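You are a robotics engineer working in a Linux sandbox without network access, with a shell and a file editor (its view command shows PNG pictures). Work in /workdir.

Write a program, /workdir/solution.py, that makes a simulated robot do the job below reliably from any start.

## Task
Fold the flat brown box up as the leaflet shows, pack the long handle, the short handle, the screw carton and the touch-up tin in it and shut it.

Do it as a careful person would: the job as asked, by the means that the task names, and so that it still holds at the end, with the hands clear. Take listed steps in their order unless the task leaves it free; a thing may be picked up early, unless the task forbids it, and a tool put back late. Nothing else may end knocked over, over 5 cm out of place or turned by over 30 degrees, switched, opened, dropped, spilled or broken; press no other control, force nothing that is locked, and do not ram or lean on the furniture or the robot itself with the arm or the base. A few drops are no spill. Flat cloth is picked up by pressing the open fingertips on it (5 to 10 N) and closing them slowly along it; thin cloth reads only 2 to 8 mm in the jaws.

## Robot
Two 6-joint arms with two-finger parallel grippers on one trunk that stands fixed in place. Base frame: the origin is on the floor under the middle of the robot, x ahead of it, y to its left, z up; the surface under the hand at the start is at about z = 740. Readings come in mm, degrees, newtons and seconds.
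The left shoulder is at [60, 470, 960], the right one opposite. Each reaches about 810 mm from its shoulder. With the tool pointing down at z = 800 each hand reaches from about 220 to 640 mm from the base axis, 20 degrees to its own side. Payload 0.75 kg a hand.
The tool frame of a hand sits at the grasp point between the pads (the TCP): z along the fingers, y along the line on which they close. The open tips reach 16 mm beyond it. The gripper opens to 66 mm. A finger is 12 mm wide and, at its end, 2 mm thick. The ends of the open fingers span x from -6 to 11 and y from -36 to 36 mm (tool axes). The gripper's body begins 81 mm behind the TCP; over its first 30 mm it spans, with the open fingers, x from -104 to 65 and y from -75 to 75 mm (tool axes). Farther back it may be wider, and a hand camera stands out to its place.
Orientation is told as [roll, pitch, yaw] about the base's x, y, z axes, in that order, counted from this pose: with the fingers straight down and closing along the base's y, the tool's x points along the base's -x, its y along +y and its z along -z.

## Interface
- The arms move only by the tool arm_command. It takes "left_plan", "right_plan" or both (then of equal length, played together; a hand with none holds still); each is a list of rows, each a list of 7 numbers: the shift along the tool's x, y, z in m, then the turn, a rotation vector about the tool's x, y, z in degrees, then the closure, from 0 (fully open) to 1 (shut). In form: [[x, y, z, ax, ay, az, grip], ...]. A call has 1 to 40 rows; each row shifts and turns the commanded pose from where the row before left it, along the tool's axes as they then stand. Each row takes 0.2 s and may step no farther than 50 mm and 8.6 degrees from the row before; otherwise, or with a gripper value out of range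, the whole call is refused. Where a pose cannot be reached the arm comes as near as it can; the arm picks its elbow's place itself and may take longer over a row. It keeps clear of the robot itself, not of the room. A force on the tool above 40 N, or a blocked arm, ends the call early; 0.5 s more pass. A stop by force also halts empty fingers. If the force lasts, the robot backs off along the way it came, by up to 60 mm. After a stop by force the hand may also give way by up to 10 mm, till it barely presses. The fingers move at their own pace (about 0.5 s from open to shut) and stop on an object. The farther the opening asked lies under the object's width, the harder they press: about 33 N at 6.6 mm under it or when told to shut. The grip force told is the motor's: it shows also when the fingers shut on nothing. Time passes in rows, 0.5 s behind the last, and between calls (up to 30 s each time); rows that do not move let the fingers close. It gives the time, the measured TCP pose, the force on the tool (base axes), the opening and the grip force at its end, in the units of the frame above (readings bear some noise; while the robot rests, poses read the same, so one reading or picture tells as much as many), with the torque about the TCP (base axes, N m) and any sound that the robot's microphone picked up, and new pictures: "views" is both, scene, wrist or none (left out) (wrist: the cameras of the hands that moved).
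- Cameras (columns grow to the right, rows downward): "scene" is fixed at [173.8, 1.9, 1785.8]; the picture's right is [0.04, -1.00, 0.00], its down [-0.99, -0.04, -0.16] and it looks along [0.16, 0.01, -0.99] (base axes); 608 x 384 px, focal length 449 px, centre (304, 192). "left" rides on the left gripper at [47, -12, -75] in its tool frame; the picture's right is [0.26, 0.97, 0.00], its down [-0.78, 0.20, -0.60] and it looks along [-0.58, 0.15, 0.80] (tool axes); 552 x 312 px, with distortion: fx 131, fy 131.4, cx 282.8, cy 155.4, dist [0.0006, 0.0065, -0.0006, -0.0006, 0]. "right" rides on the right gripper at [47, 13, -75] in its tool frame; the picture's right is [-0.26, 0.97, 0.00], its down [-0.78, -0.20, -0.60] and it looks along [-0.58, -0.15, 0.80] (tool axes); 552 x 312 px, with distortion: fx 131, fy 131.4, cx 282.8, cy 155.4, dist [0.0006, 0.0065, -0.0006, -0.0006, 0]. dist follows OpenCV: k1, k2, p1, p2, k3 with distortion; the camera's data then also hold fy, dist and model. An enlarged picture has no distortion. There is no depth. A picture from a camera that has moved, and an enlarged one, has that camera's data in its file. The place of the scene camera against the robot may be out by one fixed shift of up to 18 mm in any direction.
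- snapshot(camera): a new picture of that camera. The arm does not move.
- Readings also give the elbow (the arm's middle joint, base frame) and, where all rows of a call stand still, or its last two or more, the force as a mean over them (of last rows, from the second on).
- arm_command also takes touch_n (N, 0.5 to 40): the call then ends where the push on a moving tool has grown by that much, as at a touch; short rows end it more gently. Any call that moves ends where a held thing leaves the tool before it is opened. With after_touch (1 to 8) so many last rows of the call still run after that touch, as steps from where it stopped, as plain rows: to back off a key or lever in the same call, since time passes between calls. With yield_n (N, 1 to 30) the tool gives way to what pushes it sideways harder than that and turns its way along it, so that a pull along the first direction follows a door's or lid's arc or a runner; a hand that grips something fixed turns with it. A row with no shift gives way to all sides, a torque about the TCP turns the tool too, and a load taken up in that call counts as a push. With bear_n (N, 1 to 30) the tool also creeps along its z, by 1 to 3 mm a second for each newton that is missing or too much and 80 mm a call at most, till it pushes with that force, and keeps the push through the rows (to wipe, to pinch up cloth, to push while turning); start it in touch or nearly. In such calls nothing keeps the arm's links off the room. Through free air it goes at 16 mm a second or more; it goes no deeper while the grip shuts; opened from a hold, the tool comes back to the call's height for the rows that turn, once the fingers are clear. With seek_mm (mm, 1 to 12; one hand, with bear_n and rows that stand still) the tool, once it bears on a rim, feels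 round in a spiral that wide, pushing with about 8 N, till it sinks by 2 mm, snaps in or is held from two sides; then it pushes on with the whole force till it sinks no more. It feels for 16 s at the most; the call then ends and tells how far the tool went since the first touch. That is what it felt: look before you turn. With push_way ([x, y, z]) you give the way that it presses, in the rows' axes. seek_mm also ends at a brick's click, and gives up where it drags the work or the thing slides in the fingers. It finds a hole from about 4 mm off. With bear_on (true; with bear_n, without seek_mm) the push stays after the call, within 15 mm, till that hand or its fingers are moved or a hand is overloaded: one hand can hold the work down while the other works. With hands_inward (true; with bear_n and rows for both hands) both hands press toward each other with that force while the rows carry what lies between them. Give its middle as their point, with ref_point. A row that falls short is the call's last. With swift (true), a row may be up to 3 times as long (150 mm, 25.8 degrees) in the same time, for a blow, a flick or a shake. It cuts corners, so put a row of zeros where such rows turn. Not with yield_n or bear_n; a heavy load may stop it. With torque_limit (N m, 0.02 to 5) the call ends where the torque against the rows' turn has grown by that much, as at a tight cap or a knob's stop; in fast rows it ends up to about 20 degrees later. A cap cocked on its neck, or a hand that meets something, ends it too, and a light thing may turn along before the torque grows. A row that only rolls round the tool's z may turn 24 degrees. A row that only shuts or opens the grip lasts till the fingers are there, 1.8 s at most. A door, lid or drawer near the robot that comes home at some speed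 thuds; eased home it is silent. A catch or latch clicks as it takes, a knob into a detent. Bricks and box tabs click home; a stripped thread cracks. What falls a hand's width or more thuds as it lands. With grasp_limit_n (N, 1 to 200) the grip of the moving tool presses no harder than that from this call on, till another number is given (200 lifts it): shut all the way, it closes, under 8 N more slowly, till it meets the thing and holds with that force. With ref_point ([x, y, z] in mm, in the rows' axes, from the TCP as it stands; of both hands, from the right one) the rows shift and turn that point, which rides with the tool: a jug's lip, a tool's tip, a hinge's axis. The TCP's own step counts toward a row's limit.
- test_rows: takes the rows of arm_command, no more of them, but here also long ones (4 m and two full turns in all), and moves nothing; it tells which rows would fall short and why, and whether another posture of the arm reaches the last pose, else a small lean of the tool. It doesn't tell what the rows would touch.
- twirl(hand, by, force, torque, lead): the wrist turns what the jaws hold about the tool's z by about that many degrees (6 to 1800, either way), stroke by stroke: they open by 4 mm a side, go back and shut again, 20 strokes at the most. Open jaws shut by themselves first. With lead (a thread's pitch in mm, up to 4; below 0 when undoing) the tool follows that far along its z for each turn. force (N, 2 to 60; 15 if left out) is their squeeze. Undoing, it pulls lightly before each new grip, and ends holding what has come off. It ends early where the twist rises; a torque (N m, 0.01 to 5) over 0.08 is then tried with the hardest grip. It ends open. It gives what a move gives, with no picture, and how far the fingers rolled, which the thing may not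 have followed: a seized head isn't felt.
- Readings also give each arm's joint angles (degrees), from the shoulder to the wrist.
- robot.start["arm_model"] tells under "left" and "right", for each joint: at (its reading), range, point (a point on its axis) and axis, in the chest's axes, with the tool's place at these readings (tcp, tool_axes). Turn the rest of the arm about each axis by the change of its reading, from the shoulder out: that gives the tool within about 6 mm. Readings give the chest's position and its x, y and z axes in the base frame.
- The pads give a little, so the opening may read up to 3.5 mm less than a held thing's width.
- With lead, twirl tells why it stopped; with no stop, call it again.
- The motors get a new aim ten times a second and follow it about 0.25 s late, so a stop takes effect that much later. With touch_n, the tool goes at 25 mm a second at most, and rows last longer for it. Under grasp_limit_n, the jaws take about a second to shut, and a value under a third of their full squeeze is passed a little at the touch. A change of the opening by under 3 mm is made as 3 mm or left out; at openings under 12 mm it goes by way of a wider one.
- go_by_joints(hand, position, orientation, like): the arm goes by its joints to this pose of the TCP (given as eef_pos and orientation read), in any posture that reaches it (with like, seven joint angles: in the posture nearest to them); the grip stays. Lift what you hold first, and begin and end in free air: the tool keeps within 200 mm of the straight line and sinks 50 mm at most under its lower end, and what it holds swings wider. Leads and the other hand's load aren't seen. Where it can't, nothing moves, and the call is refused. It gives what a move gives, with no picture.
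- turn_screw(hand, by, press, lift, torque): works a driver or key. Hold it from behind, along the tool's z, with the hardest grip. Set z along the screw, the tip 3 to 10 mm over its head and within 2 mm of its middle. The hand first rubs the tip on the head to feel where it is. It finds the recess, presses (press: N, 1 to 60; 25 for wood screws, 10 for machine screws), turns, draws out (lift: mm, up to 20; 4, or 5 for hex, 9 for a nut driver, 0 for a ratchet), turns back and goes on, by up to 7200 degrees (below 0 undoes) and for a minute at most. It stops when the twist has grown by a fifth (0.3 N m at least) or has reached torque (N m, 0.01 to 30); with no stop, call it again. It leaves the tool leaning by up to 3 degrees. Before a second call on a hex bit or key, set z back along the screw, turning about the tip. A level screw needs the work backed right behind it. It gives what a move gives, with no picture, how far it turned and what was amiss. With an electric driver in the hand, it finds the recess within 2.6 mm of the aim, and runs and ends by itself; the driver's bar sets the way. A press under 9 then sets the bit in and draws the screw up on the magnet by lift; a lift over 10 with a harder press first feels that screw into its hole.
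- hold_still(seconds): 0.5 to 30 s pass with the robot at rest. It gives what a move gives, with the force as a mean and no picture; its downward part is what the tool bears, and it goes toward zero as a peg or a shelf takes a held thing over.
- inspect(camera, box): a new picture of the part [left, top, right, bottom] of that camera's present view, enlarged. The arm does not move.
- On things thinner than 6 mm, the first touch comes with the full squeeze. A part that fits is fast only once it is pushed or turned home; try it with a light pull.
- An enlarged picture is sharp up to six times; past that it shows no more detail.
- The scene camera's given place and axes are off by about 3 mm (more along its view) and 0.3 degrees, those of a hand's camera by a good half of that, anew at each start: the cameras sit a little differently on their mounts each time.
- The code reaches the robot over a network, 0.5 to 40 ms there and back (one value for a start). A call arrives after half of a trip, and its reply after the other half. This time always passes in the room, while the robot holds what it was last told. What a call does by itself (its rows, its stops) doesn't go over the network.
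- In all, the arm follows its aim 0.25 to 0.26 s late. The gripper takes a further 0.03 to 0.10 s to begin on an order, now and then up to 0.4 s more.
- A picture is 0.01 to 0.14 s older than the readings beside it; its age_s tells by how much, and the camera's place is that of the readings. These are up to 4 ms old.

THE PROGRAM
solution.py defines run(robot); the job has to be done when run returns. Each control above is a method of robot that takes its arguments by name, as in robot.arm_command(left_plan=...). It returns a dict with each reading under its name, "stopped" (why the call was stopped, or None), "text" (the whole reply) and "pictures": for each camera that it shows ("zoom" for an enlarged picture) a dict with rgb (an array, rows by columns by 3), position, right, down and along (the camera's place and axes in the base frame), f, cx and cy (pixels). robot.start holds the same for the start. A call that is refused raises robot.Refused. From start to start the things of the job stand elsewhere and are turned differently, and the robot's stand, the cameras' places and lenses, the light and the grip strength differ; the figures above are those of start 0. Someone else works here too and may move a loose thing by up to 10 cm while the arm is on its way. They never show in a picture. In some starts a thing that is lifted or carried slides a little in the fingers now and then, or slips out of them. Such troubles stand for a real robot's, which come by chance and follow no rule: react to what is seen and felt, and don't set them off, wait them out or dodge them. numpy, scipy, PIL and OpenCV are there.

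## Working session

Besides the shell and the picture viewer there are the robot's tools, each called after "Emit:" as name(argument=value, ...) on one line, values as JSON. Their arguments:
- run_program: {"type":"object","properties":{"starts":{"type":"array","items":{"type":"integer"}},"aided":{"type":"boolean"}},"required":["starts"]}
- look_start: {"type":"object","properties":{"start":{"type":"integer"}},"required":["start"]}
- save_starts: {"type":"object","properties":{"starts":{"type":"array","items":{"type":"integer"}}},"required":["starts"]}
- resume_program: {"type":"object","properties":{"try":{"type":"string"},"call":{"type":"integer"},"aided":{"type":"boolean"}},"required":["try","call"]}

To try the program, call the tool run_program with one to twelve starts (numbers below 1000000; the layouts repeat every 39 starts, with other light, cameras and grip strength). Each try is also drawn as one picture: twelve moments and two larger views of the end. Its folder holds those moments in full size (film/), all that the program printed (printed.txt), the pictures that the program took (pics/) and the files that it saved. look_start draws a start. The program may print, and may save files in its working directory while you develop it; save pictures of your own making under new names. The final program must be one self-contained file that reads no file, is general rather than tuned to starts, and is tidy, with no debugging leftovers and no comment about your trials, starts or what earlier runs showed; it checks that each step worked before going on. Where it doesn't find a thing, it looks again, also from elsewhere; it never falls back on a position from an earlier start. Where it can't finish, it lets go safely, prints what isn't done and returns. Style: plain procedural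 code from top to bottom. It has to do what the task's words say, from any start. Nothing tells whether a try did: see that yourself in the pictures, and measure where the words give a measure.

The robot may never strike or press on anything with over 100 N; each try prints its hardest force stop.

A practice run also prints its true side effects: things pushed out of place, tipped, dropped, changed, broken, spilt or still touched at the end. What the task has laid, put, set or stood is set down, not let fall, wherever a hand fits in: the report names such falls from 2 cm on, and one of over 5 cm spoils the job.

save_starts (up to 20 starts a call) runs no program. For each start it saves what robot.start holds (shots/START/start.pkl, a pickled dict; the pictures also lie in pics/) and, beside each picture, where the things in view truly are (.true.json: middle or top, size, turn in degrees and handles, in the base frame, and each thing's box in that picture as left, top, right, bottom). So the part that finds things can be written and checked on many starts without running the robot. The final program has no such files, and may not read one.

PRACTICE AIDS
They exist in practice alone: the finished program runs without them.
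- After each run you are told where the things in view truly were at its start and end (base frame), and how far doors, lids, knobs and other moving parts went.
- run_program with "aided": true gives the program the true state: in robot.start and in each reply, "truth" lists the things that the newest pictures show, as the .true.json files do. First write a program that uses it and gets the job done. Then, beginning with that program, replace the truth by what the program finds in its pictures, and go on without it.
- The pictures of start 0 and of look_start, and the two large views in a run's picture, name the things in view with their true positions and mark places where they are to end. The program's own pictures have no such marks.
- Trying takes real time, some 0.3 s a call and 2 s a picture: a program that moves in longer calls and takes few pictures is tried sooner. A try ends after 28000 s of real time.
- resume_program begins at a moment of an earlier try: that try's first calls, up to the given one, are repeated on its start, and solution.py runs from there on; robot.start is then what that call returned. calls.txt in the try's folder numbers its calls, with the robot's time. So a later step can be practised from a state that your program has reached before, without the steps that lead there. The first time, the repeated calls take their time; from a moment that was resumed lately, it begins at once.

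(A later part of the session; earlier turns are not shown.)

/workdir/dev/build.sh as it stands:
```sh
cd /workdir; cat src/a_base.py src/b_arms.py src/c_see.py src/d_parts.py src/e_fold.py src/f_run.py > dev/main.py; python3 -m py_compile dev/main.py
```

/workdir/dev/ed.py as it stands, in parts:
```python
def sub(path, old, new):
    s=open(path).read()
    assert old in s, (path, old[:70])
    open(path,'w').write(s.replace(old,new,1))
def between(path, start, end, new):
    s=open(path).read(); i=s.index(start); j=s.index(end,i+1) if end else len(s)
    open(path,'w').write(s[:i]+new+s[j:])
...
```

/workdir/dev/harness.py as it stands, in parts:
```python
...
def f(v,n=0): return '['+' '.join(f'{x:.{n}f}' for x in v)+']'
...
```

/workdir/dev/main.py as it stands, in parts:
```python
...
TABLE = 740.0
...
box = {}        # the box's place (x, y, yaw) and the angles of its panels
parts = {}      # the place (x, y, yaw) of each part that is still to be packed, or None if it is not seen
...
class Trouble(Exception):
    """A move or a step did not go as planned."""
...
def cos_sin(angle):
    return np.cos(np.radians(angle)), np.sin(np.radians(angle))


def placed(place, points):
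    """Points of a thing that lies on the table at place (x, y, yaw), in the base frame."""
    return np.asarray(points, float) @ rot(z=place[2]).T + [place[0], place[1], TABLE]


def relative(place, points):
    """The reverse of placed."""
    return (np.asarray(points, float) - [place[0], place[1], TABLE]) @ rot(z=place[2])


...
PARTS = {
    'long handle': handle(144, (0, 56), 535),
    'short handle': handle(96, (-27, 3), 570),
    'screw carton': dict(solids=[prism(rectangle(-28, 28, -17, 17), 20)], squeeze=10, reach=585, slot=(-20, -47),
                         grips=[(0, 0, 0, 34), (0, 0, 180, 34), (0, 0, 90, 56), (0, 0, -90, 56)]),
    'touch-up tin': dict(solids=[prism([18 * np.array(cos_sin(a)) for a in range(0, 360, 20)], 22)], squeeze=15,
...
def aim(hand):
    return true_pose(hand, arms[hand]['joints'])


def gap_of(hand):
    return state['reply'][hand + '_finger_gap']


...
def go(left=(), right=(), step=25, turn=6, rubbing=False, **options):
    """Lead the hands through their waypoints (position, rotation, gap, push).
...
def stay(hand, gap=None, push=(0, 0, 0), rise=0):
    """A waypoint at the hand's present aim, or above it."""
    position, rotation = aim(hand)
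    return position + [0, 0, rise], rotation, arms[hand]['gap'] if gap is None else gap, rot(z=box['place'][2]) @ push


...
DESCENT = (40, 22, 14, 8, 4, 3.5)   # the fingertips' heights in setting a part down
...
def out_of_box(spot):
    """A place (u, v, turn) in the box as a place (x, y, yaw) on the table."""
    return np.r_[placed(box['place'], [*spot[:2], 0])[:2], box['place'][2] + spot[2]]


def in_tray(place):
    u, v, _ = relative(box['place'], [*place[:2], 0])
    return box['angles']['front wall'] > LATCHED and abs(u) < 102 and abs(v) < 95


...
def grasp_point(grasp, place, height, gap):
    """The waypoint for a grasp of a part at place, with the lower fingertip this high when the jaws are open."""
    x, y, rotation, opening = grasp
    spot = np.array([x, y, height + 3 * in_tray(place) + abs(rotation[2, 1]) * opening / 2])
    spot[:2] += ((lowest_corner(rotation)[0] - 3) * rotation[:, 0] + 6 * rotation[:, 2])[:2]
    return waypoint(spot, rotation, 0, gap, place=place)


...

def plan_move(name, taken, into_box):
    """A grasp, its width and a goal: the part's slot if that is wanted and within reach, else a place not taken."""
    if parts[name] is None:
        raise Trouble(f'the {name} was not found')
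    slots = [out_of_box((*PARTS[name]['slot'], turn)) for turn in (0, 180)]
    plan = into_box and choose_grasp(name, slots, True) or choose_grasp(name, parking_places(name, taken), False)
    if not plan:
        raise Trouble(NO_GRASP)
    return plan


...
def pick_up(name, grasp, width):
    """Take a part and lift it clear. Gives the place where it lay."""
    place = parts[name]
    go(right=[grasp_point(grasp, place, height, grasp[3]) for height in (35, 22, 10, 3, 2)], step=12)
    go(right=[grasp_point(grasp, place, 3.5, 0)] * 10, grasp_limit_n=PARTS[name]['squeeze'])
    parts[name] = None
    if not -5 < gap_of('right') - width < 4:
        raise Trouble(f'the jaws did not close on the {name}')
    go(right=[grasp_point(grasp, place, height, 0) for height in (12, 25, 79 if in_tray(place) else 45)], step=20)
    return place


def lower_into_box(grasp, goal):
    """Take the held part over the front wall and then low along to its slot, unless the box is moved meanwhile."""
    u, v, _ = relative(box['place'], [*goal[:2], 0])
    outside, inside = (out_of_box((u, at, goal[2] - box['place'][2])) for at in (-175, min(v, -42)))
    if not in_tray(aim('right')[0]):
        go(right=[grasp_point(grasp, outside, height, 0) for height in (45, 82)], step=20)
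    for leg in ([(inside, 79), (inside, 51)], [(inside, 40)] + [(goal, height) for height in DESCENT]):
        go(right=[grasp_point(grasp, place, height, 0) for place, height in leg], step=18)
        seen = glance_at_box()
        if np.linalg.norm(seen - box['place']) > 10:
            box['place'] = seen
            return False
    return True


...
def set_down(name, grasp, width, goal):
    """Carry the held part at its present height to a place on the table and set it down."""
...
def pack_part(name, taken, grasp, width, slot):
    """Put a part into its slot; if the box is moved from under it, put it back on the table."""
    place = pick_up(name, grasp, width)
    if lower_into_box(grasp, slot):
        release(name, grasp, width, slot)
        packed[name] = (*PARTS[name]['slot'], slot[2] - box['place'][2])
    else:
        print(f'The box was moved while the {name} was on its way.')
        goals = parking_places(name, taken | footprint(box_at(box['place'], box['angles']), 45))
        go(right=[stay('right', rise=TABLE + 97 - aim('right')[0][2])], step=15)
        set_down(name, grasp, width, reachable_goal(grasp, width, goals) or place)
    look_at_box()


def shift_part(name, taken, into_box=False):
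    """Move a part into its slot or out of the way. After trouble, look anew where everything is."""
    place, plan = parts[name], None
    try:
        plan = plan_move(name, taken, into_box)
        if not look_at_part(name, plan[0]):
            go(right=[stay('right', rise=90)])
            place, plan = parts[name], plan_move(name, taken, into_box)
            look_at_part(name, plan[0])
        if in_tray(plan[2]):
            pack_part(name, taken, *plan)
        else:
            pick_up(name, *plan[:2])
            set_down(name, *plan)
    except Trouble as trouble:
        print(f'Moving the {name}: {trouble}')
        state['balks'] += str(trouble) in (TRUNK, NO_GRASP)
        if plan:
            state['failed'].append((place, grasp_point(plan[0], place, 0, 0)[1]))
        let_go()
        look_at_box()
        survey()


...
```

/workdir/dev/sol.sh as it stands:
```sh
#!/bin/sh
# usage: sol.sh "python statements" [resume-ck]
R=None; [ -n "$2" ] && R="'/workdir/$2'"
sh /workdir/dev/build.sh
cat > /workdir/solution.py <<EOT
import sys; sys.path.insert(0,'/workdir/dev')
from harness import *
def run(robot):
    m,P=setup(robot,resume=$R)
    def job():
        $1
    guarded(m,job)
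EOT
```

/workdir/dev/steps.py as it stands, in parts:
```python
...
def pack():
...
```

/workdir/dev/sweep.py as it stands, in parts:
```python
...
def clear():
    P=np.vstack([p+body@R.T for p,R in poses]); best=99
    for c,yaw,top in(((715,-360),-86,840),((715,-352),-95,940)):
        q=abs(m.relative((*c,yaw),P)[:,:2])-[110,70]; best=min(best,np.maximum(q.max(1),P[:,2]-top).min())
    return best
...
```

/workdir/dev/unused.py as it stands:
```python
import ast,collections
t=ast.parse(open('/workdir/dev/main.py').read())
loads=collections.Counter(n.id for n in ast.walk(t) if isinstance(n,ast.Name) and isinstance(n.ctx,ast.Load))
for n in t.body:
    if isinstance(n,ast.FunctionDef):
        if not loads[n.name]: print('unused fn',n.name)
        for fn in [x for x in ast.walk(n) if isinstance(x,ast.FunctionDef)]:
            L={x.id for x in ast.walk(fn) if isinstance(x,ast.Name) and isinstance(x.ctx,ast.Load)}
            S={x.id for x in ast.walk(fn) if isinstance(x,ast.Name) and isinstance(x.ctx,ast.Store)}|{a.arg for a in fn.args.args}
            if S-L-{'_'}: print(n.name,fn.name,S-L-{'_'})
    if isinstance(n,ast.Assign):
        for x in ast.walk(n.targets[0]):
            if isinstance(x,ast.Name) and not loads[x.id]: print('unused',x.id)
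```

```bash
cd /workdir && cat dev/harness.py | head -220; cat dev/ed.py
```

```text
"dev wrapper round main.py: logs, truth comparison, checkpoints"
import sys,pickle,time,copy,traceback,importlib.util,types
import numpy as np
np.set_printoptions(suppress=True,linewidth=200,precision=1)
def load_main(path='/workdir/dev/main.py'):
    m=types.ModuleType('main'); exec(compile(open(path).read(),path,'exec'),m.__dict__); return m
NM={'left side':'near side','right side':'far side','front wall':'front wall','wall top':'wall top','inner wall':'inner wall','back wall':'back wall','lid':'lid','lid flap':'flap','left front ear':'near front ear','right front ear':'far front ear','left back ear':'near back ear','right back ear':'far back ear','left lid wing':'near wing','right lid wing':'far wing'}
SH={'near side':'nS','far side':'fS','front wall':'F','wall top':'T','inner wall':'I','back wall':'B','lid':'L','flap':'P','near front ear':'nfe','far front ear':'ffe','near back ear':'nbe','far back ear':'fbe','near wing':'nW','far wing':'fW'}
PIV={'near side':(-101.5,0),'far side':(101.5,0),'front wall':(0,-91.5),'back wall':(0,91.5),'wall top':(0,-139.5),'inner wall':(0,-145.8),'lid':(0,139.5),'flap':(0,311.7),'near front ear':(-125.35,-88.5),'far front ear':(125.35,-88.5),'near back ear':(-125.35,88.5),'far back ear':(125.35,88.5),'near wing':(-97,225.6),'far wing':(97,225.6)}
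def f(v,n=0): return '['+' '.join(f'{x:.{n}f}' for x in v)+']'
def truth_box(m,T):
    ang=dict.fromkeys(m.PANELS,0.); ang.update({NM[k[15:]]:t['now'] for k,t in T.items() if k[15:] in NM})
    fr={None:(np.eye(3),np.zeros(3))}
    for n,(par,h,ax,_) in m.PANELS.items():
        R=m.rot(*np.multiply(ax,ang[n])); Rp,tp=fr[par]; fr[n]=Rp@R,Rp@(h-R@h)+tp
    A=[];B=[]
    for k,t in T.items():
        if k=='flat brown box': A.append([0,0]);B.append(t['centre'][:2])
        n=NM.get(k[15:])
        if n: R,p=fr[m.PANELS[n][0]]; A.append((R@[*PIV[n],1.5]+p)[:2]);B.append(t['pivot'][:2])
    if len(A)<3: return None,ang
    A=np.array(A,float);B=np.array(B);a=A-A.mean(0);b=B-B.mean(0)
    yaw=np.degrees(np.arctan2((a[:,0]*b[:,1]-a[:,1]*b[:,0]).sum(),(a*b).sum()))
    return np.r_[B.mean(0)-m.rot(z=yaw)[:2,:2]@A.mean(0),yaw],ang
class Proxy:
    def __init__(s,robot,m,start=None,n=0):
        s.r=robot;s.m=m;s.start=start or robot.start;s.Refused=robot.Refused;s.n=n;s.T={};s.fresh={};s.shown={};s.take(robot.start)
    def take(s,r):
        for t in r.get('truth') or []: s.T[t['name']]=t; s.fresh[t['name']]=t
    def __getattr__(s,name):
        def call(**kw):
            if name=='arm_command' and s.__dict__.get('film'): kw.setdefault('views',s.film)
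            s.n+=1; r=getattr(s.r,name)(**kw); s.take(r); m=s.m
            if name=='inspect': s.pic=r['pictures']['zoom']
            if 'left_eef_pos' in r:
                fn=[x.name for x in traceback.extract_stack() if x.filename.endswith('main.py')]
                fn=[x for x in fn if x not in('go','follow','take_front_wall','leave_front_wall','stand_aside')][-1:]; old=m.state.get('reply'); m.state['reply']=r; t=''
                for h in ('left','right'):
                    if 'joints' in m.arms.get(h,{}) :
                        p=m.true_pose(h,m.read_joints(h))[0]
                        t+=f" {h[0].upper() if h+'_plan' in kw else h[0]}{f(m.relative(m.box['place'],p))}e{f(m.lag_of(h))}F{f(r[h+'_ft_force'])}g{r[h+'_finger_gap']:.0f}"+(f"/{r[h+'_grasp_force']:.0f}" if r[h+'_grasp_force']>2 and r[h+'_finger_gap']>1 else '')
                m.state['reply']=old
                ch=' '.join(f"{SH[NM[k[15:]]]}={v['now']:.0f}" for k,v in s.T.items() if k[15:] in NM and abs(v['now']-s.shown.get(k,0))>1.5 and not s.shown.update({k:v['now']}))
                ex=[l[:150] for l in r['text'].split('\n') if l.startswith(('stopped','heard')) or 'out of reach' in l]
                print(('#! ' if any('heard' not in l for l in ex) else '')+str(s.n),*fn,t,ch,*ex)
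            return r
        return call
def setup(robot,resume=None,use_truth=False,out=True):
    m=load_main(); 
    if out: sys.stdout=open('out.txt','w',buffering=1)
    if resume:
        d=pickle.load(open(resume,'rb')); P=Proxy(robot,m,d['start'],d['n']); P.T={**d['T'],**P.T}
        for k in('state','arms','box','parts'): getattr(m,k).update(d[k])
        m.state.update(robot=P,reply=d['state']['reply']); m.state.setdefault('trunk',256); m.state.setdefault('edge',200); m.state.setdefault('balks',0); m.state.setdefault('failed',[]); m.state.setdefault('work','near side')
        m.packed.update(d['packed'] if isinstance(d['packed'],dict) else {n:(*m.PARTS[n]['slot'],180*(n=='long handle')) for n in d['packed']})
        L=m.state.get('leaflet')
        if L is not None and L.ndim==2:
            ys=np.where(L.any(1))[0][40:-40]; k,c=np.polyfit(ys-540,L[ys].argmax(1)+100,1); m.state['leaflet']=np.array([c+k*(ys.mean()-540),ys.mean()-540,-np.degrees(np.arctan(k))])
        if 'bare' in m.state: m.state['headroom']=m.find_headroom()
    else: P=Proxy(robot,m)
    m.P=P; P.data=[]; P.shots=[]
    def save():
        pickle.dump(dict(start=P.start,n=P.n,T=P.T,state={k:v for k,v in m.state.items() if k!='robot'},arms=m.arms,box={k:v for k,v in m.box.items() if k!='views'},parts=m.parts,packed=m.packed),open(f'ck{P.n}.pkl','wb'))
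    m.save=save
    map_of=m.map_of
    def map2(pic,R,eye,*a): P.shots.append((pic,R,eye)); return map_of(pic,R,eye,*a)
    m.map_of=map2
    def record(kind,before,**kw):
        P.data.append(dict(kind=kind,n=P.n,shots=P.shots,T=dict(P.T),before=before,after=copy.deepcopy({k:v for k,v in m.box.items() if k!='views'}),parts=copy.deepcopy(m.parts),**kw)); P.shots=[]
    def wrap(name,after,ck=False):
        fn=getattr(m,name)
        def w(*a,**k):
            P.fresh={}; P.shots=[]; before=copy.deepcopy({k:v for k,v in m.box.items() if k!='views'}); t=time.process_time(); r=None
            try: r=fn(*a,**k); return r
            finally:
                record(name,before,args=a); print(f'# {P.n} {name} {time.process_time()-t:.0f}s',after(a,r))
                if ck: save()
        w.__name__=name; setattr(m,name,w)
    def box_line(a,r):
        tp,ta=truth_box(m,P.fresh); b=m.box; s=f(b['place'],1)
        if tp is not None:
            d=b['place']-tp; s+=' err'+f(d,1)
            if use_truth and 'bias' in m.state: b['place']=tp+m.state['bias']
            else: m.state['bias']=d
        _,ta=truth_box(m,P.T)
        s+=' '+' '.join(f"{SH[k]}{ta[k]:.0f}/{b['angles'][k]:.0f}" for k in SH if k in a or abs(ta[k]-b['angles'][k])>6 or abs(ta[k]-P.shown.get('#'+k,0))>3)
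        P.shown.update({'#'+k:v for k,v in ta.items()})
        if use_truth and P.T: b['angles']=ta
        return s+f" sure {getattr(m,'sure',0):.2f}"
    fit_box=m.fit_box
    def fb(*a,**k):
        r=fit_box(*a,**k); m.sure=r[2]; return r
    m.fit_box=fb
    def part_err(n):
        p=m.parts.get(n); t=P.T.get(n)
        if p is None: return n[:5]+' None'
        if t is None: return n[:5]+f(p)
        per=360 if 'handle' in n else 180
        return n[:5]+f(p[:2])+'err'+f([*(p[:2]-t['centre'][:2]),0 if 'tin' in n else (p[2]-t['yaw']+per/2)%per-per/2])+f"z{t['centre'][2]:.0f}" 
    def cal_line(a,r):
        m.state.pop('bias',None)
        return f"{r} {box_line((),r)} "+' '.join(f(m.arms[h]['offsets'],1) for h in m.arms)+' scene'+f(m.state['scene'][1]-P.start['pictures']['scene']['position'])
    wrap('look_at_box',box_line,True); wrap('find_blank',box_line); wrap('calibrate',cal_line,True)
    def gl(a,r):
        tp,_=truth_box(m,P.fresh); return f(r-m.box['place'],1)+(' err'+f(r-tp,1) if tp is not None else '')+f' sure {m.sure:.2f}'
    wrap('glance_at_box',gl)
    wrap('survey',lambda a,r:' '.join(part_err(n) for n in m.parts if m.packed.get(n) is None)+f" edge{m.state.get('edge')}",True); wrap('look_at_part',lambda a,r:part_err(a[0]))
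    m.print=lambda *a:print('#!',*a)
    m.finish=lambda:pickle.dump(P.data,open('data.pkl','wb'))
    return m,P
def guarded(m,fn):
    try: fn()
    except Exception: print('#! '+traceback.format_exc().replace('\n','\n#! ')[-900:])
    finally: m.finish()
def drops(m,P,vs=None):
    "practice only: let go of each part once on its way over the tray"
    rng=np.random.default_rng(int(abs(P.start['left_eef_pos'][0])*10)); lower=m.lower_into_box; pack=m.pack_part; todo=dict(vs or {})
    if vs is None: todo={n:rng.uniform(-100,-42) for n in m.PARTS}
    def pack2(name,*a): m.cur=name; return pack(name,*a)
    def lower2(grasp,goal):
        if m.cur not in todo: return lower(grasp,goal)
        v=todo.pop(m.cur); u=m.relative(m.box['place'],[*goal[:2],0])[0]
        at=lambda v:(*m.placed(m.box['place'],[u,v,0])[:2],goal[2])
        m.go(right=[m.grasp_point(grasp,at(-175),h,0) for h in (45,82)]+[m.grasp_point(grasp,at(v),79,0)],step=20)
        m.go(right=[m.stay('right',66)]*2,rubbing=True)
        raise m.Trouble(f'TEST DROP at v={v:.0f}')
    m.pack_part=pack2; m.lower_into_box=lower2
def sub(path, old, new):
    s=open(path).read()
    assert old in s, (path, old[:70])
    open(path,'w').write(s.replace(old,new,1))
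def between(path, start, end, new):
    s=open(path).read(); i=s.index(start); j=s.index(end,i+1) if end else len(s)
    open(path,'w').write(s[:i]+new+s[j:])
A,B,C,D,E,F=['/workdir/src/'+n+'.py' for n in 'a_base b_arms c_see d_parts e_fold f_run'.split()]
```

```bash
cd /workdir && cat src/e_fold.py
```

```text
# ---------------------------------------------------------------- placing the box

# For each kind of work: the best y for the box; how far from its middle the hands work toward the trunk, and between
# which v; how far the table has to back it there; and how far the sides and the wings reach toward the leaflet.
NEEDS = {'near side': (30, 114, (30, 30), 132, 158, 146), 'far side': (30, 100, (30, 30), 105, 160, 192),
         'ears': (30, 108, (-90, 110), 105, 150, 146), 'tray': (-50, 121, (20, 225), 132, 110, 146)}


def drawback(place, work):
    """How badly a place suits this work: the box should lie clear of the trunk, the table's edge and the leaflet."""
    best_y, inward, ends, backed, side, wing = NEEDS[work]
    x, y, yaw = place
    u, v, _ = relative(place, placed(state['leaflet'], np.linspace(LEAFLET[0], LEAFLET[2], 85))).T
    reach = np.interp(v, [-200, -150, 150, 190, 300, 360], [105, side, side, 146, wing, wing - 50])
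    on_leaflet = (reach - u)[(v > -200) & (v < 360)].max(initial=0)
    nearest = placed(place, [(-inward, end, 0) for end in ends])[:, 0].min()
    too_near = max(0, state['trunk'] - nearest, state['edge'] + backed - inward - nearest)
    awkward = max(x - 398, .3 * (386 - x), 0) + .4 * abs(y - best_y) + abs(yaw) * (.6 + .06 * abs(yaw))
    return 1.5 * on_leaflet + 4 * too_near + awkward


def work_place(work):
    places = [(x, NEEDS[work][0], yaw) for x in range(356, 431, 2) for yaw in range(-12, 13)]
    return np.array(min(places, key=lambda place: drawback(place, work)), float)


def fingertip(hand, place, spot, push):
    """A waypoint for the shut fingertips at a spot on the box, leaning toward the shoulder as far as needed."""
    point = placed(place, spot)
    bearing = np.degrees(np.arctan2(*(point - shoulder(hand))[1::-1]))
    lean = np.degrees(np.arcsin(np.clip((np.linalg.norm((point - shoulder(hand))[:2]) - 560) / 216, .15, .75)))
    rotation = rot(z=bearing) @ rot(y=-lean) @ DOWN
    return waypoint(point - [0, 0, TABLE], rotation, 0, 0, push, place=(0, 0, 0))


def slide_blank(goal):
    """Press the box down with a fingertip of each hand and slide it to the goal."""
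    start, spots = box['place'], {}
    for hand, v in (('left', 240), ('right', -115 if box['angles']['front wall'] < 5 else -35)):
        u = min(range(-80, 81, 10), key=lambda u: abs(placed(start, [u, v, 0])[0] - 370) + abs(u) / 4)
        spots[hand] = np.array([u, v, 3.0])

    def both(place, rise=0, press=0, drag=0):
        ways = {}
        for hand, spot in spots.items():
            travel = placed(goal, spot) - placed(start, spot)
            push = drag * travel / max(np.linalg.norm(travel), 5) - [0, 0, press]
            ways[hand] = fingertip(hand, place, spot + [0, 0, rise], push)
        return ways

    def follow(points, **options):
        go([point['left'] for point in points], [point['right'] for point in points], **options)

    follow([both(start, 80), both(start, 30), both(start, 8)], step=20, turn=8)
    follow([both(start), both(start, 0, 8)], step=3)
    follow([both(start + (goal - start) * share, 0, 8, 4) for share in [*np.linspace(0, 1, 6), 1, 1, 1]], step=8)
    follow([both(goal, 0, 4), both(goal), both(goal, 15), both(goal, 70)], step=15)
    box['place'] = goal


def front_wall_grip(gap, rise=0, push=(0, 0, 0)):
    return along([0, -88, 22 + rise], gap=gap, push=push)


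def take_front_wall():
    """Grip the front wall lightly: a hard pinch works its tabs out of their slots."""
    go(right=[front_wall_grip(44, 60), front_wall_grip(44)] + [front_wall_grip(0)] * 4, step=15, grasp_limit_n=14)


def leave_front_wall():
    go(right=[front_wall_grip(0)] * 2 + [front_wall_grip(44)] * 2 + [front_wall_grip(44, 60)], step=12)


def carry_tray(goal):
    """Take the folded tray by its front wall and slide it to the goal."""
    take_front_wall()
    box['place'] = goal
    leave_front_wall()


# ---------------------------------------------------------------- sides and wings

def crease_near_side():
    """The right hand holds the near side down while a left fingertip lifts the opposite edge of the flat box."""
    def hold(rise, push=(0, 0, 0)):
        return across('right', [-110, 30, 3 + rise], 2, 28, push=push)

    def edge(angle, away=0, rise=0, push=(0, 0, 0)):
        (c, s), length = cos_sin(angle), 250.2 + away
        return across('left', [length * c + 1.5 * s - 101.5, 30, 1.5 + length * s - 1.5 * c + rise], 5 - .8 * angle, 28,
                      1, 66, push)

    def lift(angle, force):
        c, s = cos_sin(angle)
        return edge(angle, push=force * np.array([-c - .29 * s, 0, .29 * c - s]))

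    firm = hold(0, (5, 0, -16))
    go([edge(0, 5, 70), edge(0, 5, 8)], [hold(70), hold(8)], step=15)
    go([edge(0, 5), edge(0, 5, push=(0, 0, -3)), edge(0, push=(-7, 0, -2))],
       [hold(0), hold(0, (4, 0, -16)), firm], step=3)
    go([lift(angle, 7) for angle in [*np.linspace(0, 46, 14)[1:], *[46] * 10]], [firm], step=10)
    shares = np.linspace(1, 0, 7)[1:]
    lowering = [lift(22 + 24 * share, 1 + 6 * share) for share in shares]
    easing = [hold(0, (5 * share, 0, -8 - 8 * share)) for share in shares]
    go(lowering + [edge(22, 15), edge(22, 15), edge(10, 15, 30), edge(10, 15, 70)],
       easing + [hold(0, (0, 0, -6)), hold(10), hold(50)], step=15)
    box['angles']['near side'] = 21


def tip_up(grip, hold):
    """Tip the box up by a wall and lower it again, while the other hand holds a panel down.

    grip(angle, gap, rise) and hold(rise, press) give the waypoints of the two hands.
    """
    angles = np.linspace(0, 56, 12)
    up, down = angles[1:], angles[-2::-1]
    easing = [hold(np.interp(angle, [0, 25], [14, 3]), np.interp(angle, [20, 40], [0, 1])) for angle in down]
    return [([grip(0, 44, 70), grip(0, 44, 35), grip(0, 44)], [hold(70), hold(8), hold(0)]),
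            ([grip(0, 44), grip(0), grip(0)], [hold(0, 1)]),
            ([grip(angle) for angle in up] + [grip(56)] * 8, [hold(4 * cos_sin(angle)[1], 1) for angle in up]),
            ([grip(angle) for angle in down] + [grip(0), grip(0, 40), grip(0, 40, 70)],
             easing + [hold(20), hold(60), hold(70)])]


def crease_sideways(s, kind):
    """The left hand holds a side or a wing down while the right tips the box up by the opposite side wall."""
    hinge, v, lean, grip_v = {'side': (101.5, 30, 28, 30), 'wing': (97, 225, 20, 20)}[kind]

    def hold(rise, press=0):
        return across('left', [s * (hinge + 9), v, 3 + rise], 4 * s, lean, push=(0, 0, -9 * press))

    def grip(angle, gap=0, rise=0):
        c, k = cos_sin(angle)
        return across('right', [s * (103 - 204.5 * c + 20 * k), grip_v, 204.5 * k + 20 * c + rise],
                      s * max(.7 * angle, 5 * s), gap=gap)

    for gripping, holding in tip_up(grip, hold):
        go(holding, gripping, step=12)
    box['angles'][f'{END[s]} {kind}'] = 21


def fold_over(s, kind):
    """Fold a creased side or wing as far inward as it goes, while the other hand anchors the box."""
    hinge, length, v = {'side': (101.5, 47.2, 30), 'wing': (97, 39.3, 200)}[kind]
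    pusher, holder = ('right', 'left') if s < 0 else ('left', 'right')

    def pad(angle, away=0, rise=0, force=0):
        (c, k), below = cos_sin(angle), np.interp(angle, [45, 90], [8, 12])
        radius, drop = (length, below) if angle < 90 else (length - below, 0)
        point = [s * (hinge + radius * c + 1.5 * k + away), v, max(radius * k + 1.5 - 1.5 * c - drop, 5) + rise]
        c, k = cos_sin(max(angle - 90, 0))
        lean = np.interp(angle, [25, 70], [5, 28]) if s < 0 else 28     # upright, the gripper passes over the trunk
        return across(pusher, point, -s * np.interp(angle, [90, 150], [2, -20]), lean, s, 66,
                      (-s * force * c, 0, -force * k))

    def anchor(against=0, rise=0, press=16):
        if s < 0:
            return across(holder, [hinge + 8.5, v, 3 + rise], 0, 28, push=(-.6 * against, 0, -press))
        return across(holder, [-hinge, v, 16 + rise], 5, 28, gap=0 if press else 44,
                      push=(.55 * against, 0, -press / 2))

    go(**{pusher: [pad(16, 9, 70), pad(16, 9, 8)], holder: [anchor(0, 70, 0), anchor(0, 8, 0)]}, step=15)
    go(**{pusher: [pad(16, 9), pad(16, 9), pad(16, 2)], holder: [anchor(0, 0, 0), anchor()]}, step=3)
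    force = 8
    for start, end in ((16, 40), (40, 65), (65, 100), (100, 140), (140, 178)):
        angles = np.linspace(start, end, 6)
        go(**{pusher: [pad(angle, force=force) for angle in angles],
              holder: [anchor(force * cos_sin(max(angle - 90, 0))[0]) for angle in angles]}, step=4)
        c, k = cos_sin(max(end - 90, 0))
        force = np.clip(force + .6 * lag_of(pusher) @ [s * c, 0, k], 3, 14)
    go(**{pusher: [pad(180, force=10)] * 12, holder: [anchor()]})
    go(**{pusher: [pad(angle) for angle in np.linspace(165, 85, 6)]}, step=8)
    go(**{pusher: [pad(85, 20), pad(85, 20, 60)], holder: [anchor(0, 0, 0), anchor(0, 70, 0)]}, step=10)
    box['angles'][f'{END[s]} {kind}'] = 84 if kind == 'side' else 96


def floor_hold(hand, u, v, rise, press=0):
    return along([u, v, 3 + rise], 30 * SIDE[hand], push=(0, 0, -press))


# ---------------------------------------------------------------- ears and front wall

def fold_ear(s, which):
    """Sweep an ear inward with one open finger, low down, while the other hand holds the floor."""
    e, pusher, holder = (-1, 'right', 'left') if which == 'front' else (1, 'left', 'right')

    def pad(angle, rise=0, force=0, away=0, inward=0):
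        (c, k), radius = cos_sin(angle), np.interp(angle, [80, 120], [38, 42]) - inward
        behind = np.interp(angle, [0, 90, 130, 170], [2, 7, 8, 10])
        point = [s * (102 - radius * k + behind * c + away), e * (93 + radius * c + behind * k),
                 np.interp(angle, [80, 120], [8, 28]) + rise]
        return across(pusher, point, s * min(angle / 6, 5), 24, s, 66, (-s * c * force, -e * k * force, 0))

    holding = [floor_hold(holder, -35 * s, -5 * e, *step) for step in ((70,), (8,), (3,), (0,), (0, 16))]
    go(**{pusher: [pad(0, rise, away=17, inward=46) for rise in (70, 45, 0)], holder: holding[:3]}, step=15)
    go(**{holder: holding[3:]}, step=3)
    angles = [*np.linspace(0, 90, 9)[1:], *np.linspace(90, 162, 9)]
    go(**{pusher: [pad(0, away=8, inward=30), pad(0)] + [pad(angle, force=2.5) for angle in angles]}, step=6)
    go(**{pusher: [pad(163, force=2)] * 8 + [pad(150), pad(130), pad(110), pad(100, 45)]}, step=8)
    go(**{holder: holding[3::-1]}, step=15)
    box['angles'][f'{END[s]} {which} ear'] = 88


def pinch_back_ear(s):
    """Pinch a back ear flat against its side, so that it stays out of the back wall's way."""
    def jaws(v, inward, outward, rise=0):
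        middle = s * (101.5 + (outward - inward) / 2)
        return across('left', [middle, v, 16 + rise], -3, 24, gap=max(0, inward + outward))

    holding = [floor_hold('right', -35 * s, -5, *step) for step in ((70,), (8,), (3,), (0,), (0, 16))]
    go([jaws(118, 36, 18, 70), jaws(118, 36, 18, 50)], holding, step=12)
    sweep = [jaws(118, 36, 18), jaws(95, 36, 18), jaws(80, 34, 16), jaws(67, 26, 11), jaws(57, 15, 6)]
    go(sweep + [jaws(55, 1, -1)] * 12, step=8)
    go(sweep[:1:-1] + [jaws(85, 34, 16, 55)], step=10, rubbing=True)
    go(right=holding[3::-1], step=15)
    box['angles'].update({f'{END[s]} side': 88, f'{END[s]} back ear': 93})


def crease_front():
    """The right hand holds the front wall down while the left tips the box up by its near side."""
    def hold(rise, press=0):
        return floor_hold('right', 0, -101, rise, 14 * press)

    def grip(angle, gap=0, rise=0):
        c, k = cos_sin(angle)
        return across('left', [-104, 120 * c - 21 * k - 88, 120 * k + 21 * c + rise], -3, 35 - angle / 2, gap=gap)

    for gripping, holding in tip_up(grip, hold):
        go(gripping, holding, step=12)
    box['angles']['front wall'] = 22


def roll_front():
    """Push the front wall up, roll the inner wall over the ears, pinch it home and press its tabs into their slots.

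    Meanwhile the left hand holds the far side upright, which stops the wall from being pushed in over the floor.
    """
    def hold(press=0, against=0, gap=0, rise=0):
        return across('left', [101.5, 36 + .4 * rise, 16 + rise], -3, 28, gap=gap, push=(0, -against, -press))

    def inner_pad(v, z, tilt, gap, push=(0, 0, 0)):
        return along([56, v, z], -tilt, 1, gap, push)

    def raising(angle, away=0, rise=0, force=0):
        c, s = cos_sin(angle)
        return inner_pad(-93.5 - 100.3 * c - 1.5 * s - away, 100.3 * s - 8.5 - 1.5 * c + rise,
                         np.interp(angle, [20, 90], [22, 12]), np.interp(angle, [55, 90], [0, 44]), (0, force, 0))

    def backing(angle, away=0, rise=0, force=0):
        c, s = cos_sin(angle)
        return along([56, -93 - 39 * c - away, 39 * s + rise], -70, -1, 66, (0, force, 0))

    def rolling(slope):
        """The pad on the inner wall, when that points this far below the level."""
        (c, s), (top_c, top_s) = cos_sin(slope), cos_sin(np.interp(slope, [-90, -10], [5, 50]))
        v = -91.5 + 6.3 * top_s + 37.5 * c + np.interp(slope, [-90, 0, 90], [-3.5, 0, 1.5])
        z = 49.5 + 6.3 * top_c - 37.5 * s + 1.5 * c
        force = np.interp(slope, [-90, -50, 0, 25, 60], [4.5, 6, 6.5, 5.5, 0])
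        if sprung and slope < 8:
            tilt = np.degrees(np.arctan2(z - 39, v + 93))
            return inner_pad(v, z, tilt, np.hypot(z - 39, v + 93), (0, np.interp(slope, [-30, 8], [4, 2]), -force * c))
        gap = max(44 * (slope < 0), v + np.interp(slope, [0, 12], [102, 92]))
        return inner_pad(v, z, np.interp(slope, [30, 70], [12, 0]), gap, (0, -force * min(s, 0), -force * c))

    def pinch(tilt=0, press=0, z=14):
        return along([56, -88, z], tilt, push=(0, 0, -press))

    def ridge(rise, press=0):
        return across('left', [-72, -83, 53 + rise], -13, 22, push=(0, 0, -press))

    # Half rolled, the wall is too limp to be pushed up by its edge; then the outer finger backs it.
    stands, bend = box['angles']['front wall'], box['angles']['wall top'] + box['angles']['inner wall']
    sprung = stands + 1.5 * bend > 90
    lift, start, away, slope = (backing, min(stands, 50), 35, -60) if sprung else (raising, 14, 10, -90)
    state['clicks'] = 0
    go([hold(gap=44, rise=rise) for rise in (70, 35, 0)], [lift(start, away, rise) for rise in (60, 10, 0)],
       step=15, grasp_limit_n=200)
    go([hold(gap=44), hold(), hold(), hold(12)], [lift(start, 8), lift(start, 3)], step=3)
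    go([hold(12, 2)], [lift(angle, force=4) for angle in np.linspace(start, 90, 11)], step=6)
    for last in (-40, -15, 0, 15, 30, 45, 60, 90):
        if slope < last:
            go([hold(12, 5 * (last < 0))], [rolling(at) for at in np.linspace(slope, last, 6)], step=5, rubbing=True)
            box['angles'].update({'front wall': 52, 'wall top': 25 + .25 * last, 'inner wall': 25 + .25 * last})
            slope = last
        if lag_of('right')[2] > 27:
            raise Trouble('the inner wall does not go down')
    go(right=[pinch()] * 5, step=5, rubbing=True)
    for _ in range(8):      # if the tabs stick on the floor, working the jaws like a ratchet lifts them
        if gap_of('right') > 11 and not state['clicks']:
            go(right=[pinch(8, z=6)] * 3 + [pinch(4, z=18)] + [pinch(4 - gap_of('right'), z=18)] * 4 + [pinch()],
               turn=3, rubbing=True)
    if not 6.5 < gap_of('right') < 22 and not state['clicks']:
        raise Trouble('the inner wall does not lie against the ears')
    go([hold(), hold(gap=40), hold(gap=40), hold(gap=40, rise=60),
        across('left', [-15, 45, 75], -8), ridge(35), ridge(5)], step=15, rubbing=True)
    for press in (16, 20, 22, 22):
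        if not state['clicks']:
            go([ridge(2)], [pinch(-5), pinch(), pinch(), pinch()], turn=3, rubbing=True, grasp_limit_n=200)
            go([ridge(0), ridge(0, 8), ridge(0, 8)] + [ridge(0, press)] * 4, [pinch()] * 3 + [pinch(0, 8)],
               step=3, rubbing=True, grasp_limit_n=14)
        for tilts, limit in (((-6, -6), 14), ((-6, -6, -6, 0, 6, 6, 6), 200), ((0, 0, 0), 14)):
            if not state['clicks']:     # the ratchet worked the other way drags the inner wall down
                go([ridge(0, press - 2)], [pinch(tilt, 6) for tilt in tilts], turn=3, rubbing=True, grasp_limit_n=limit)
    if state['clicks']:
        box['angles'].update(ROLLED)
    go([ridge(0), ridge(30), ridge(70)], [pinch()], rubbing=True)
    go(right=[stay('right', 50), stay('right', 50), stay('right', 50, rise=70)])


def seat_front():
    """Press the front wall's ridge down, so that the tabs sit deep in their slots."""
    def ridge(rise, press=0):
        return across('right', [0, -89, 52 + rise], 0, 4, push=(0, 0, -press))

    go(right=[ridge(50), ridge(6)], turn=8)
    go(right=[ridge(0, press) for press in (0, 12, 18, 22) for _ in range(5)], step=3)
    go(right=[ridge(0), ridge(60)], step=15)


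# ---------------------------------------------------------------- flap and lid

def fold_flap():
    """The right hand tips the box so that the flap comes off the table; the left takes it and bends it up."""
    def wall(tip):
        c, k = cos_sin(tip)
        return along([0, 5 * c - 22 * k - 93, 5 * k + 22 * c], -tip)

    def flap(tip, angle, gap=0, away=0, push=(0, 0, 0)):
        (c, k), (flap_c, flap_k) = cos_sin(.92 * tip), cos_sin(angle)
        return along([0, 404.7 * c - 93 + (11 + away) * flap_c, 404.7 * k + 1.5 + (11 + away) * flap_k], 90 - angle,
                     gap=gap, push=push)

    go([along([0, 330, 184], 30, gap=66)], grasp_limit_n=200)
    take_front_wall()
    go([along([0, 400, 184], 45, gap=66), flap(16, 30, 66, 60)], [wall(8), wall(16)], step=20)
    go([flap(16, 30, 66)] * 2 + [flap(16, 30)] * 3, step=10)
    tips = np.linspace(16, 0, 7)[1:]
    go([flap(tip, 75 - tip * 45 / 16) for tip in tips], [wall(tip) for tip in tips], step=10)
    go([flap(0, angle, push=(0, 0, -3)) for angle in (90, 110, 130, 130, 130, 130, 130)])
    go([flap(0, 105), flap(0, 80), flap(0, 78, 30), flap(0, 78, 30), flap(0, 78, 30, 60)], step=12)
    leave_front_wall()
    box['angles']['flap'] = 67


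def on_lid(back, lid, distance, height):
    """The point (u = 0) at this distance from the lid's hinge and height over its inner face's plane."""
    (back_c, back_s), (c, s) = cos_sin(back), cos_sin(back + lid)
    return np.array([0, 91.5 + 48 * back_c + distance * c - height * s, 1.5 + 48 * back_s + distance * s + height * c])


def crease_lid():
    """Lift the lid by a wing, so that it stays high enough for a finger to get under it."""
    def wing(angle, gap=0, away=0):
        point = on_lid(.85 * angle, .15 * angle, 95, 18 + away) + [-95, 0, 0]
        return across('left', point, 5, 25 - .7 * angle, gap=gap)

    take_front_wall()
    go([wing(0, 40, 70), wing(0, 40), wing(0, 40)], step=15)
    go([wing(0)] * 9, [front_wall_grip(0, push=(0, 0, -6))], grasp_limit_n=15)
    go([wing(angle) for angle in [*np.linspace(0, 78, 14)[1:], *[78] * 12]], step=12)
    go([wing(65), wing(50), wing(38), wing(32, 30), wing(32, 30), wing(32, 30, 60)], step=12, grasp_limit_n=200)
    leave_front_wall()
    box['angles']['back wall'] = 22


def raise_lid():
    """Get a finger behind the lid, push the back wall upright and bend the lid over until it hangs above the tray."""
    def behind(back, lid, distance, away=0):
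        point = on_lid(back, lid, distance, -1.5 - away)
        return along([0, point[1], max(point[2], 50)], np.interp(back + lid, [30, 90, 150], [72, 42, 50]))

    back, lid = box['angles']['back wall'], box['angles']['lid']
    take_front_wall()
    go([along([0, 360, 220], 30, gap=0), behind(back, lid, 225, 35), behind(back, lid, 148, 25)], step=20)
    go([behind(back + (90 - back) * share, lid + 10 * share, np.interp(share, [.4, 1], [148, 95]))
        for share in np.linspace(0, 1, 11)], [front_wall_grip(0, push=(0, 0, -6))], step=10)
    go(right=[front_wall_grip(40), front_wall_grip(40), front_wall_grip(40, 40), along([0, -130, 70], -25, gap=40),
              along([0, -104, 12], -35), along([0, -97, 12], -35)], step=15)
    go([behind(90, angle, 85) for angle in np.linspace(min(lid + 12, 60), 60, 9)], step=8)
    if lag_of('left')[2] > 15:
        raise Trouble('the lid does not go down')


def tuck_flap():
    """With one right finger on the lid and the other pushing the flap in, shut the lid; the left backs the box."""
    def jaws(ajar, inward, gap, tilt, against=0, press=0, rise=0):
        return along(on_lid(90, 90 - ajar, 172.2 - inward, -1.5) + [0, 0, rise], tilt, 1, gap, (0, against, -press))

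    def backing(away, z=38, against=0):
        return along([0, 94 + away, z], 25, push=(0, -against, 0))

    go(right=[along([0, -125, 20], -30), along([0, -125, 150], -10, gap=66), jaws(32, 28, 66, -4, rise=22),
              jaws(32, 28, 66, -4, rise=3), jaws(23, 28, 66, -4)], step=12)
    go([along([0, 45, 125], 45), backing(14, 90), backing(14), backing(2), backing(0)], step=12)
    go(right=[jaws(18, 28, 66, -4)], step=5)
    force = 7
    go([backing(0, against=force)], [jaws(18, 46, 44, -4, force)] * 2, step=3, rubbing=True)
    force = np.clip(force - lag_of('right')[1], 2, 14)
    go([backing(0, against=force)], [jaws(18, 46, 44, -4, force)] * 3 + [jaws(8, 46, 44, -14, force, 2)] * 4,
       step=3, rubbing=True)
    go([backing(0, against=1)], [jaws(7, 46, 66, -6, 0, 3)] * 2, step=3, rubbing=True)
    go([backing(0, against=3)], [jaws(0, 46, 66, 0, 0, press) for press in (3, 10, 16) for _ in range(3)],
       step=5, rubbing=True)
    go([backing(6)], [jaws(0, 46, 66, 0), jaws(0, 46, 66, 0, rise=15)], step=5, rubbing=True)
    go([backing(15, 90), backing(60, 160)], [jaws(0, 46, 66, 0, rise=70)], rubbing=True)


def shut_lid():
    raise_lid()
    tuck_flap()
    box['angles'].update({'back wall': 90, 'lid': 90, 'flap': 88, 'near wing': 90, 'far wing': 90})
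```

```bash
cd /workdir && cp -r src src_ctx18 && PYTHONPATH=dev python3 - <<'EOF'
from ed import *
sub(D,'''    slots = [out_of_box((*PARTS[name]['slot'], turn)) for turn in (0, 180)]
''','''    slots = [out_of_box((*PARTS[name]['slot'], turn)) for turn in (0, 180)]
    if lies_handy(parts[name], slots[1]):
        slots.reverse()
''')
sub(D,'''def plan_move(name, taken, into_box):''','''def lies_handy(place, slot):
    """Whether a part is in the tray already and needs so little turning that it can stay under the rim."""
    return in_tray(place) and cos_sin(slot[2] - place[2])[0] > .8


def plan_move(name, taken, into_box):''')
sub(D,'''    """Take a part and lift it clear. Gives the place where it lay."""''','''    """Take a part and lift it clear of the others. Gives the place where it lay."""''')
sub(D,'''for height in (12, 25, 79 if in_tray(place) else 45)], step=20)''','''for height in (12, 25, 40 if in_tray(place) else 45)], step=20)''')
between(D,'def lower_into_box(grasp, goal):','        go(right=[grasp_point(grasp, place, height, 0) for place, height in leg]','''def rise_over_rim():
    go(right=[stay('right', rise=TABLE + 97 - aim('right')[0][2])], step=15)


def lower_into_box(grasp, start, goal):
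    """Take the held part over the front wall and then low along to its slot, unless the box is moved meanwhile."""
    u, v, _ = relative(box['place'], [*goal[:2], 0])
    outside, inside = (out_of_box((u, at, goal[2] - box['place'][2])) for at in (-175, min(v, -42)))
    descent = [(goal, height) for height in DESCENT]
    legs = [[(inside, 79), (inside, 51)], [(inside, 40), *descent]]
    if lies_handy(start, goal):
        legs = [descent]
    elif in_tray(start):
        rise_over_rim()
    else:
        go(right=[grasp_point(grasp, outside, height, 0) for height in (45, 82)], step=20)
    for leg in legs:
''')
sub(D,"    if lower_into_box(grasp, slot):","    if lower_into_box(grasp, place, slot):")
sub(D,'''        go(right=[stay('right', rise=TABLE + 97 - aim('right')[0][2])], step=15)
        set_down(name, grasp, width, reachable_goal''','''        rise_over_rim()
        set_down(name, grasp, width, reachable_goal''')
sub(D,'''            pick_up(name, *plan[:2])
            set_down(name, *plan)''','''            if in_tray(pick_up(name, *plan[:2])):
                rise_over_rim()
            set_down(name, *plan)''')
EOF
sh dev/build.sh; diff fallback_120.py dev/main.py; awk 'length>120' dev/main.py; python3 dev/unused.py
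cat >> dev/harness.py <<'EOF'
def lowdrops(m,P):
    "practice only: let go of each part once, low inside the tray and short of its slot"
    rng=np.random.default_rng(int(abs(P.start['left_eef_pos'][0])*10)); lower=m.lower_into_box; pack=m.pack_part
    todo={n:(rng.uniform(-12,12),rng.uniform(-50,-35),rng.choice([rng.uniform(-25,25),rng.uniform(-25,25),rng.uniform(-60,60)])*(.5 if n=='long handle' else 1)) for n in m.PARTS}
    def pack2(name,*a): m.cur=name; return pack(name,*a)
    def lower2(grasp,start,goal):
        if m.cur not in todo:
            print('#! lower',m.cur,'handy' if m.lies_handy(start,goal) else 'high',f(start),f(goal)); return lower(grasp,start,goal)
        du,v,turn=todo.pop(m.cur); u=m.relative(m.box['place'],[*goal[:2],0])[0]+du
        at=lambda v,t=0:(*m.placed(m.box['place'],[u,v,0])[:2],goal[2]+t)
        m.go(right=[m.grasp_point(grasp,at(-175),h,0) for h in (45,82)]+[m.grasp_point(grasp,at(v),79,0),m.grasp_point(grasp,at(v,turn),60,0),m.grasp_point(grasp,at(v,turn),25,0)],step=20)
        m.go(right=[m.stay('right',m.gap_of('right')+14)]*2,rubbing=True)
        raise m.Trouble(f'TEST DROP at v={v:.0f} turn={turn:.0f}')
    m.pack_part=pack2; m.lower_into_box=lower2
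EOF
sh dev/sol.sh "lowdrops(m,P); m.run(P)"; cat solution.py
```

```text
1128a1129,1133
> def lies_handy(place, slot):
>     """Whether a part is in the tray already and needs so little turning that it can stay under the rim."""
>     return in_tray(place) and cos_sin(slot[2] - place[2])[0] > .8
> 
> 
1133a1139,1140
>     if lies_handy(parts[name], slots[1]):
>         slots.reverse()
1156c1163
<     """Take a part and lift it clear. Gives the place where it lay."""
---
>     """Take a part and lift it clear of the others. Gives the place where it lay."""
1163c1170
<     go(right=[grasp_point(grasp, place, height, 0) for height in (12, 25, 79 if in_tray(place) else 45)], step=20)
---
>     go(right=[grasp_point(grasp, place, height, 0) for height in (12, 25, 40 if in_tray(place) else 45)], step=20)
1167c1174,1178
< def lower_into_box(grasp, goal):
---
> def rise_over_rim():
>     go(right=[stay('right', rise=TABLE + 97 - aim('right')[0][2])], step=15)
> 
> 
> def lower_into_box(grasp, start, goal):
1171c1182,1188
<     if not in_tray(aim('right')[0]):
---
>     descent = [(goal, height) for height in DESCENT]
>     legs = [[(inside, 79), (inside, 51)], [(inside, 40), *descent]]
>     if lies_handy(start, goal):
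>         legs = [descent]
>     elif in_tray(start):
>         rise_over_rim()
>     else:
1173c1190
<     for leg in ([(inside, 79), (inside, 51)], [(inside, 40)] + [(goal, height) for height in DESCENT]):
---
>     for leg in legs:
1201c1218
<     if lower_into_box(grasp, slot):
---
>     if lower_into_box(grasp, place, slot):
1207c1224
<         go(right=[stay('right', rise=TABLE + 97 - aim('right')[0][2])], step=15)
---
>         rise_over_rim()
1224c1241,1242
<             pick_up(name, *plan[:2])
---
>             if in_tray(pick_up(name, *plan[:2])):
>                 rise_over_rim()
unused fn run
import sys; sys.path.insert(0,'/workdir/dev')
from harness import *
def run(robot):
    m,P=setup(robot,resume=None)
    def job():
        lowdrops(m,P); m.run(P)
    guarded(m,job)
```

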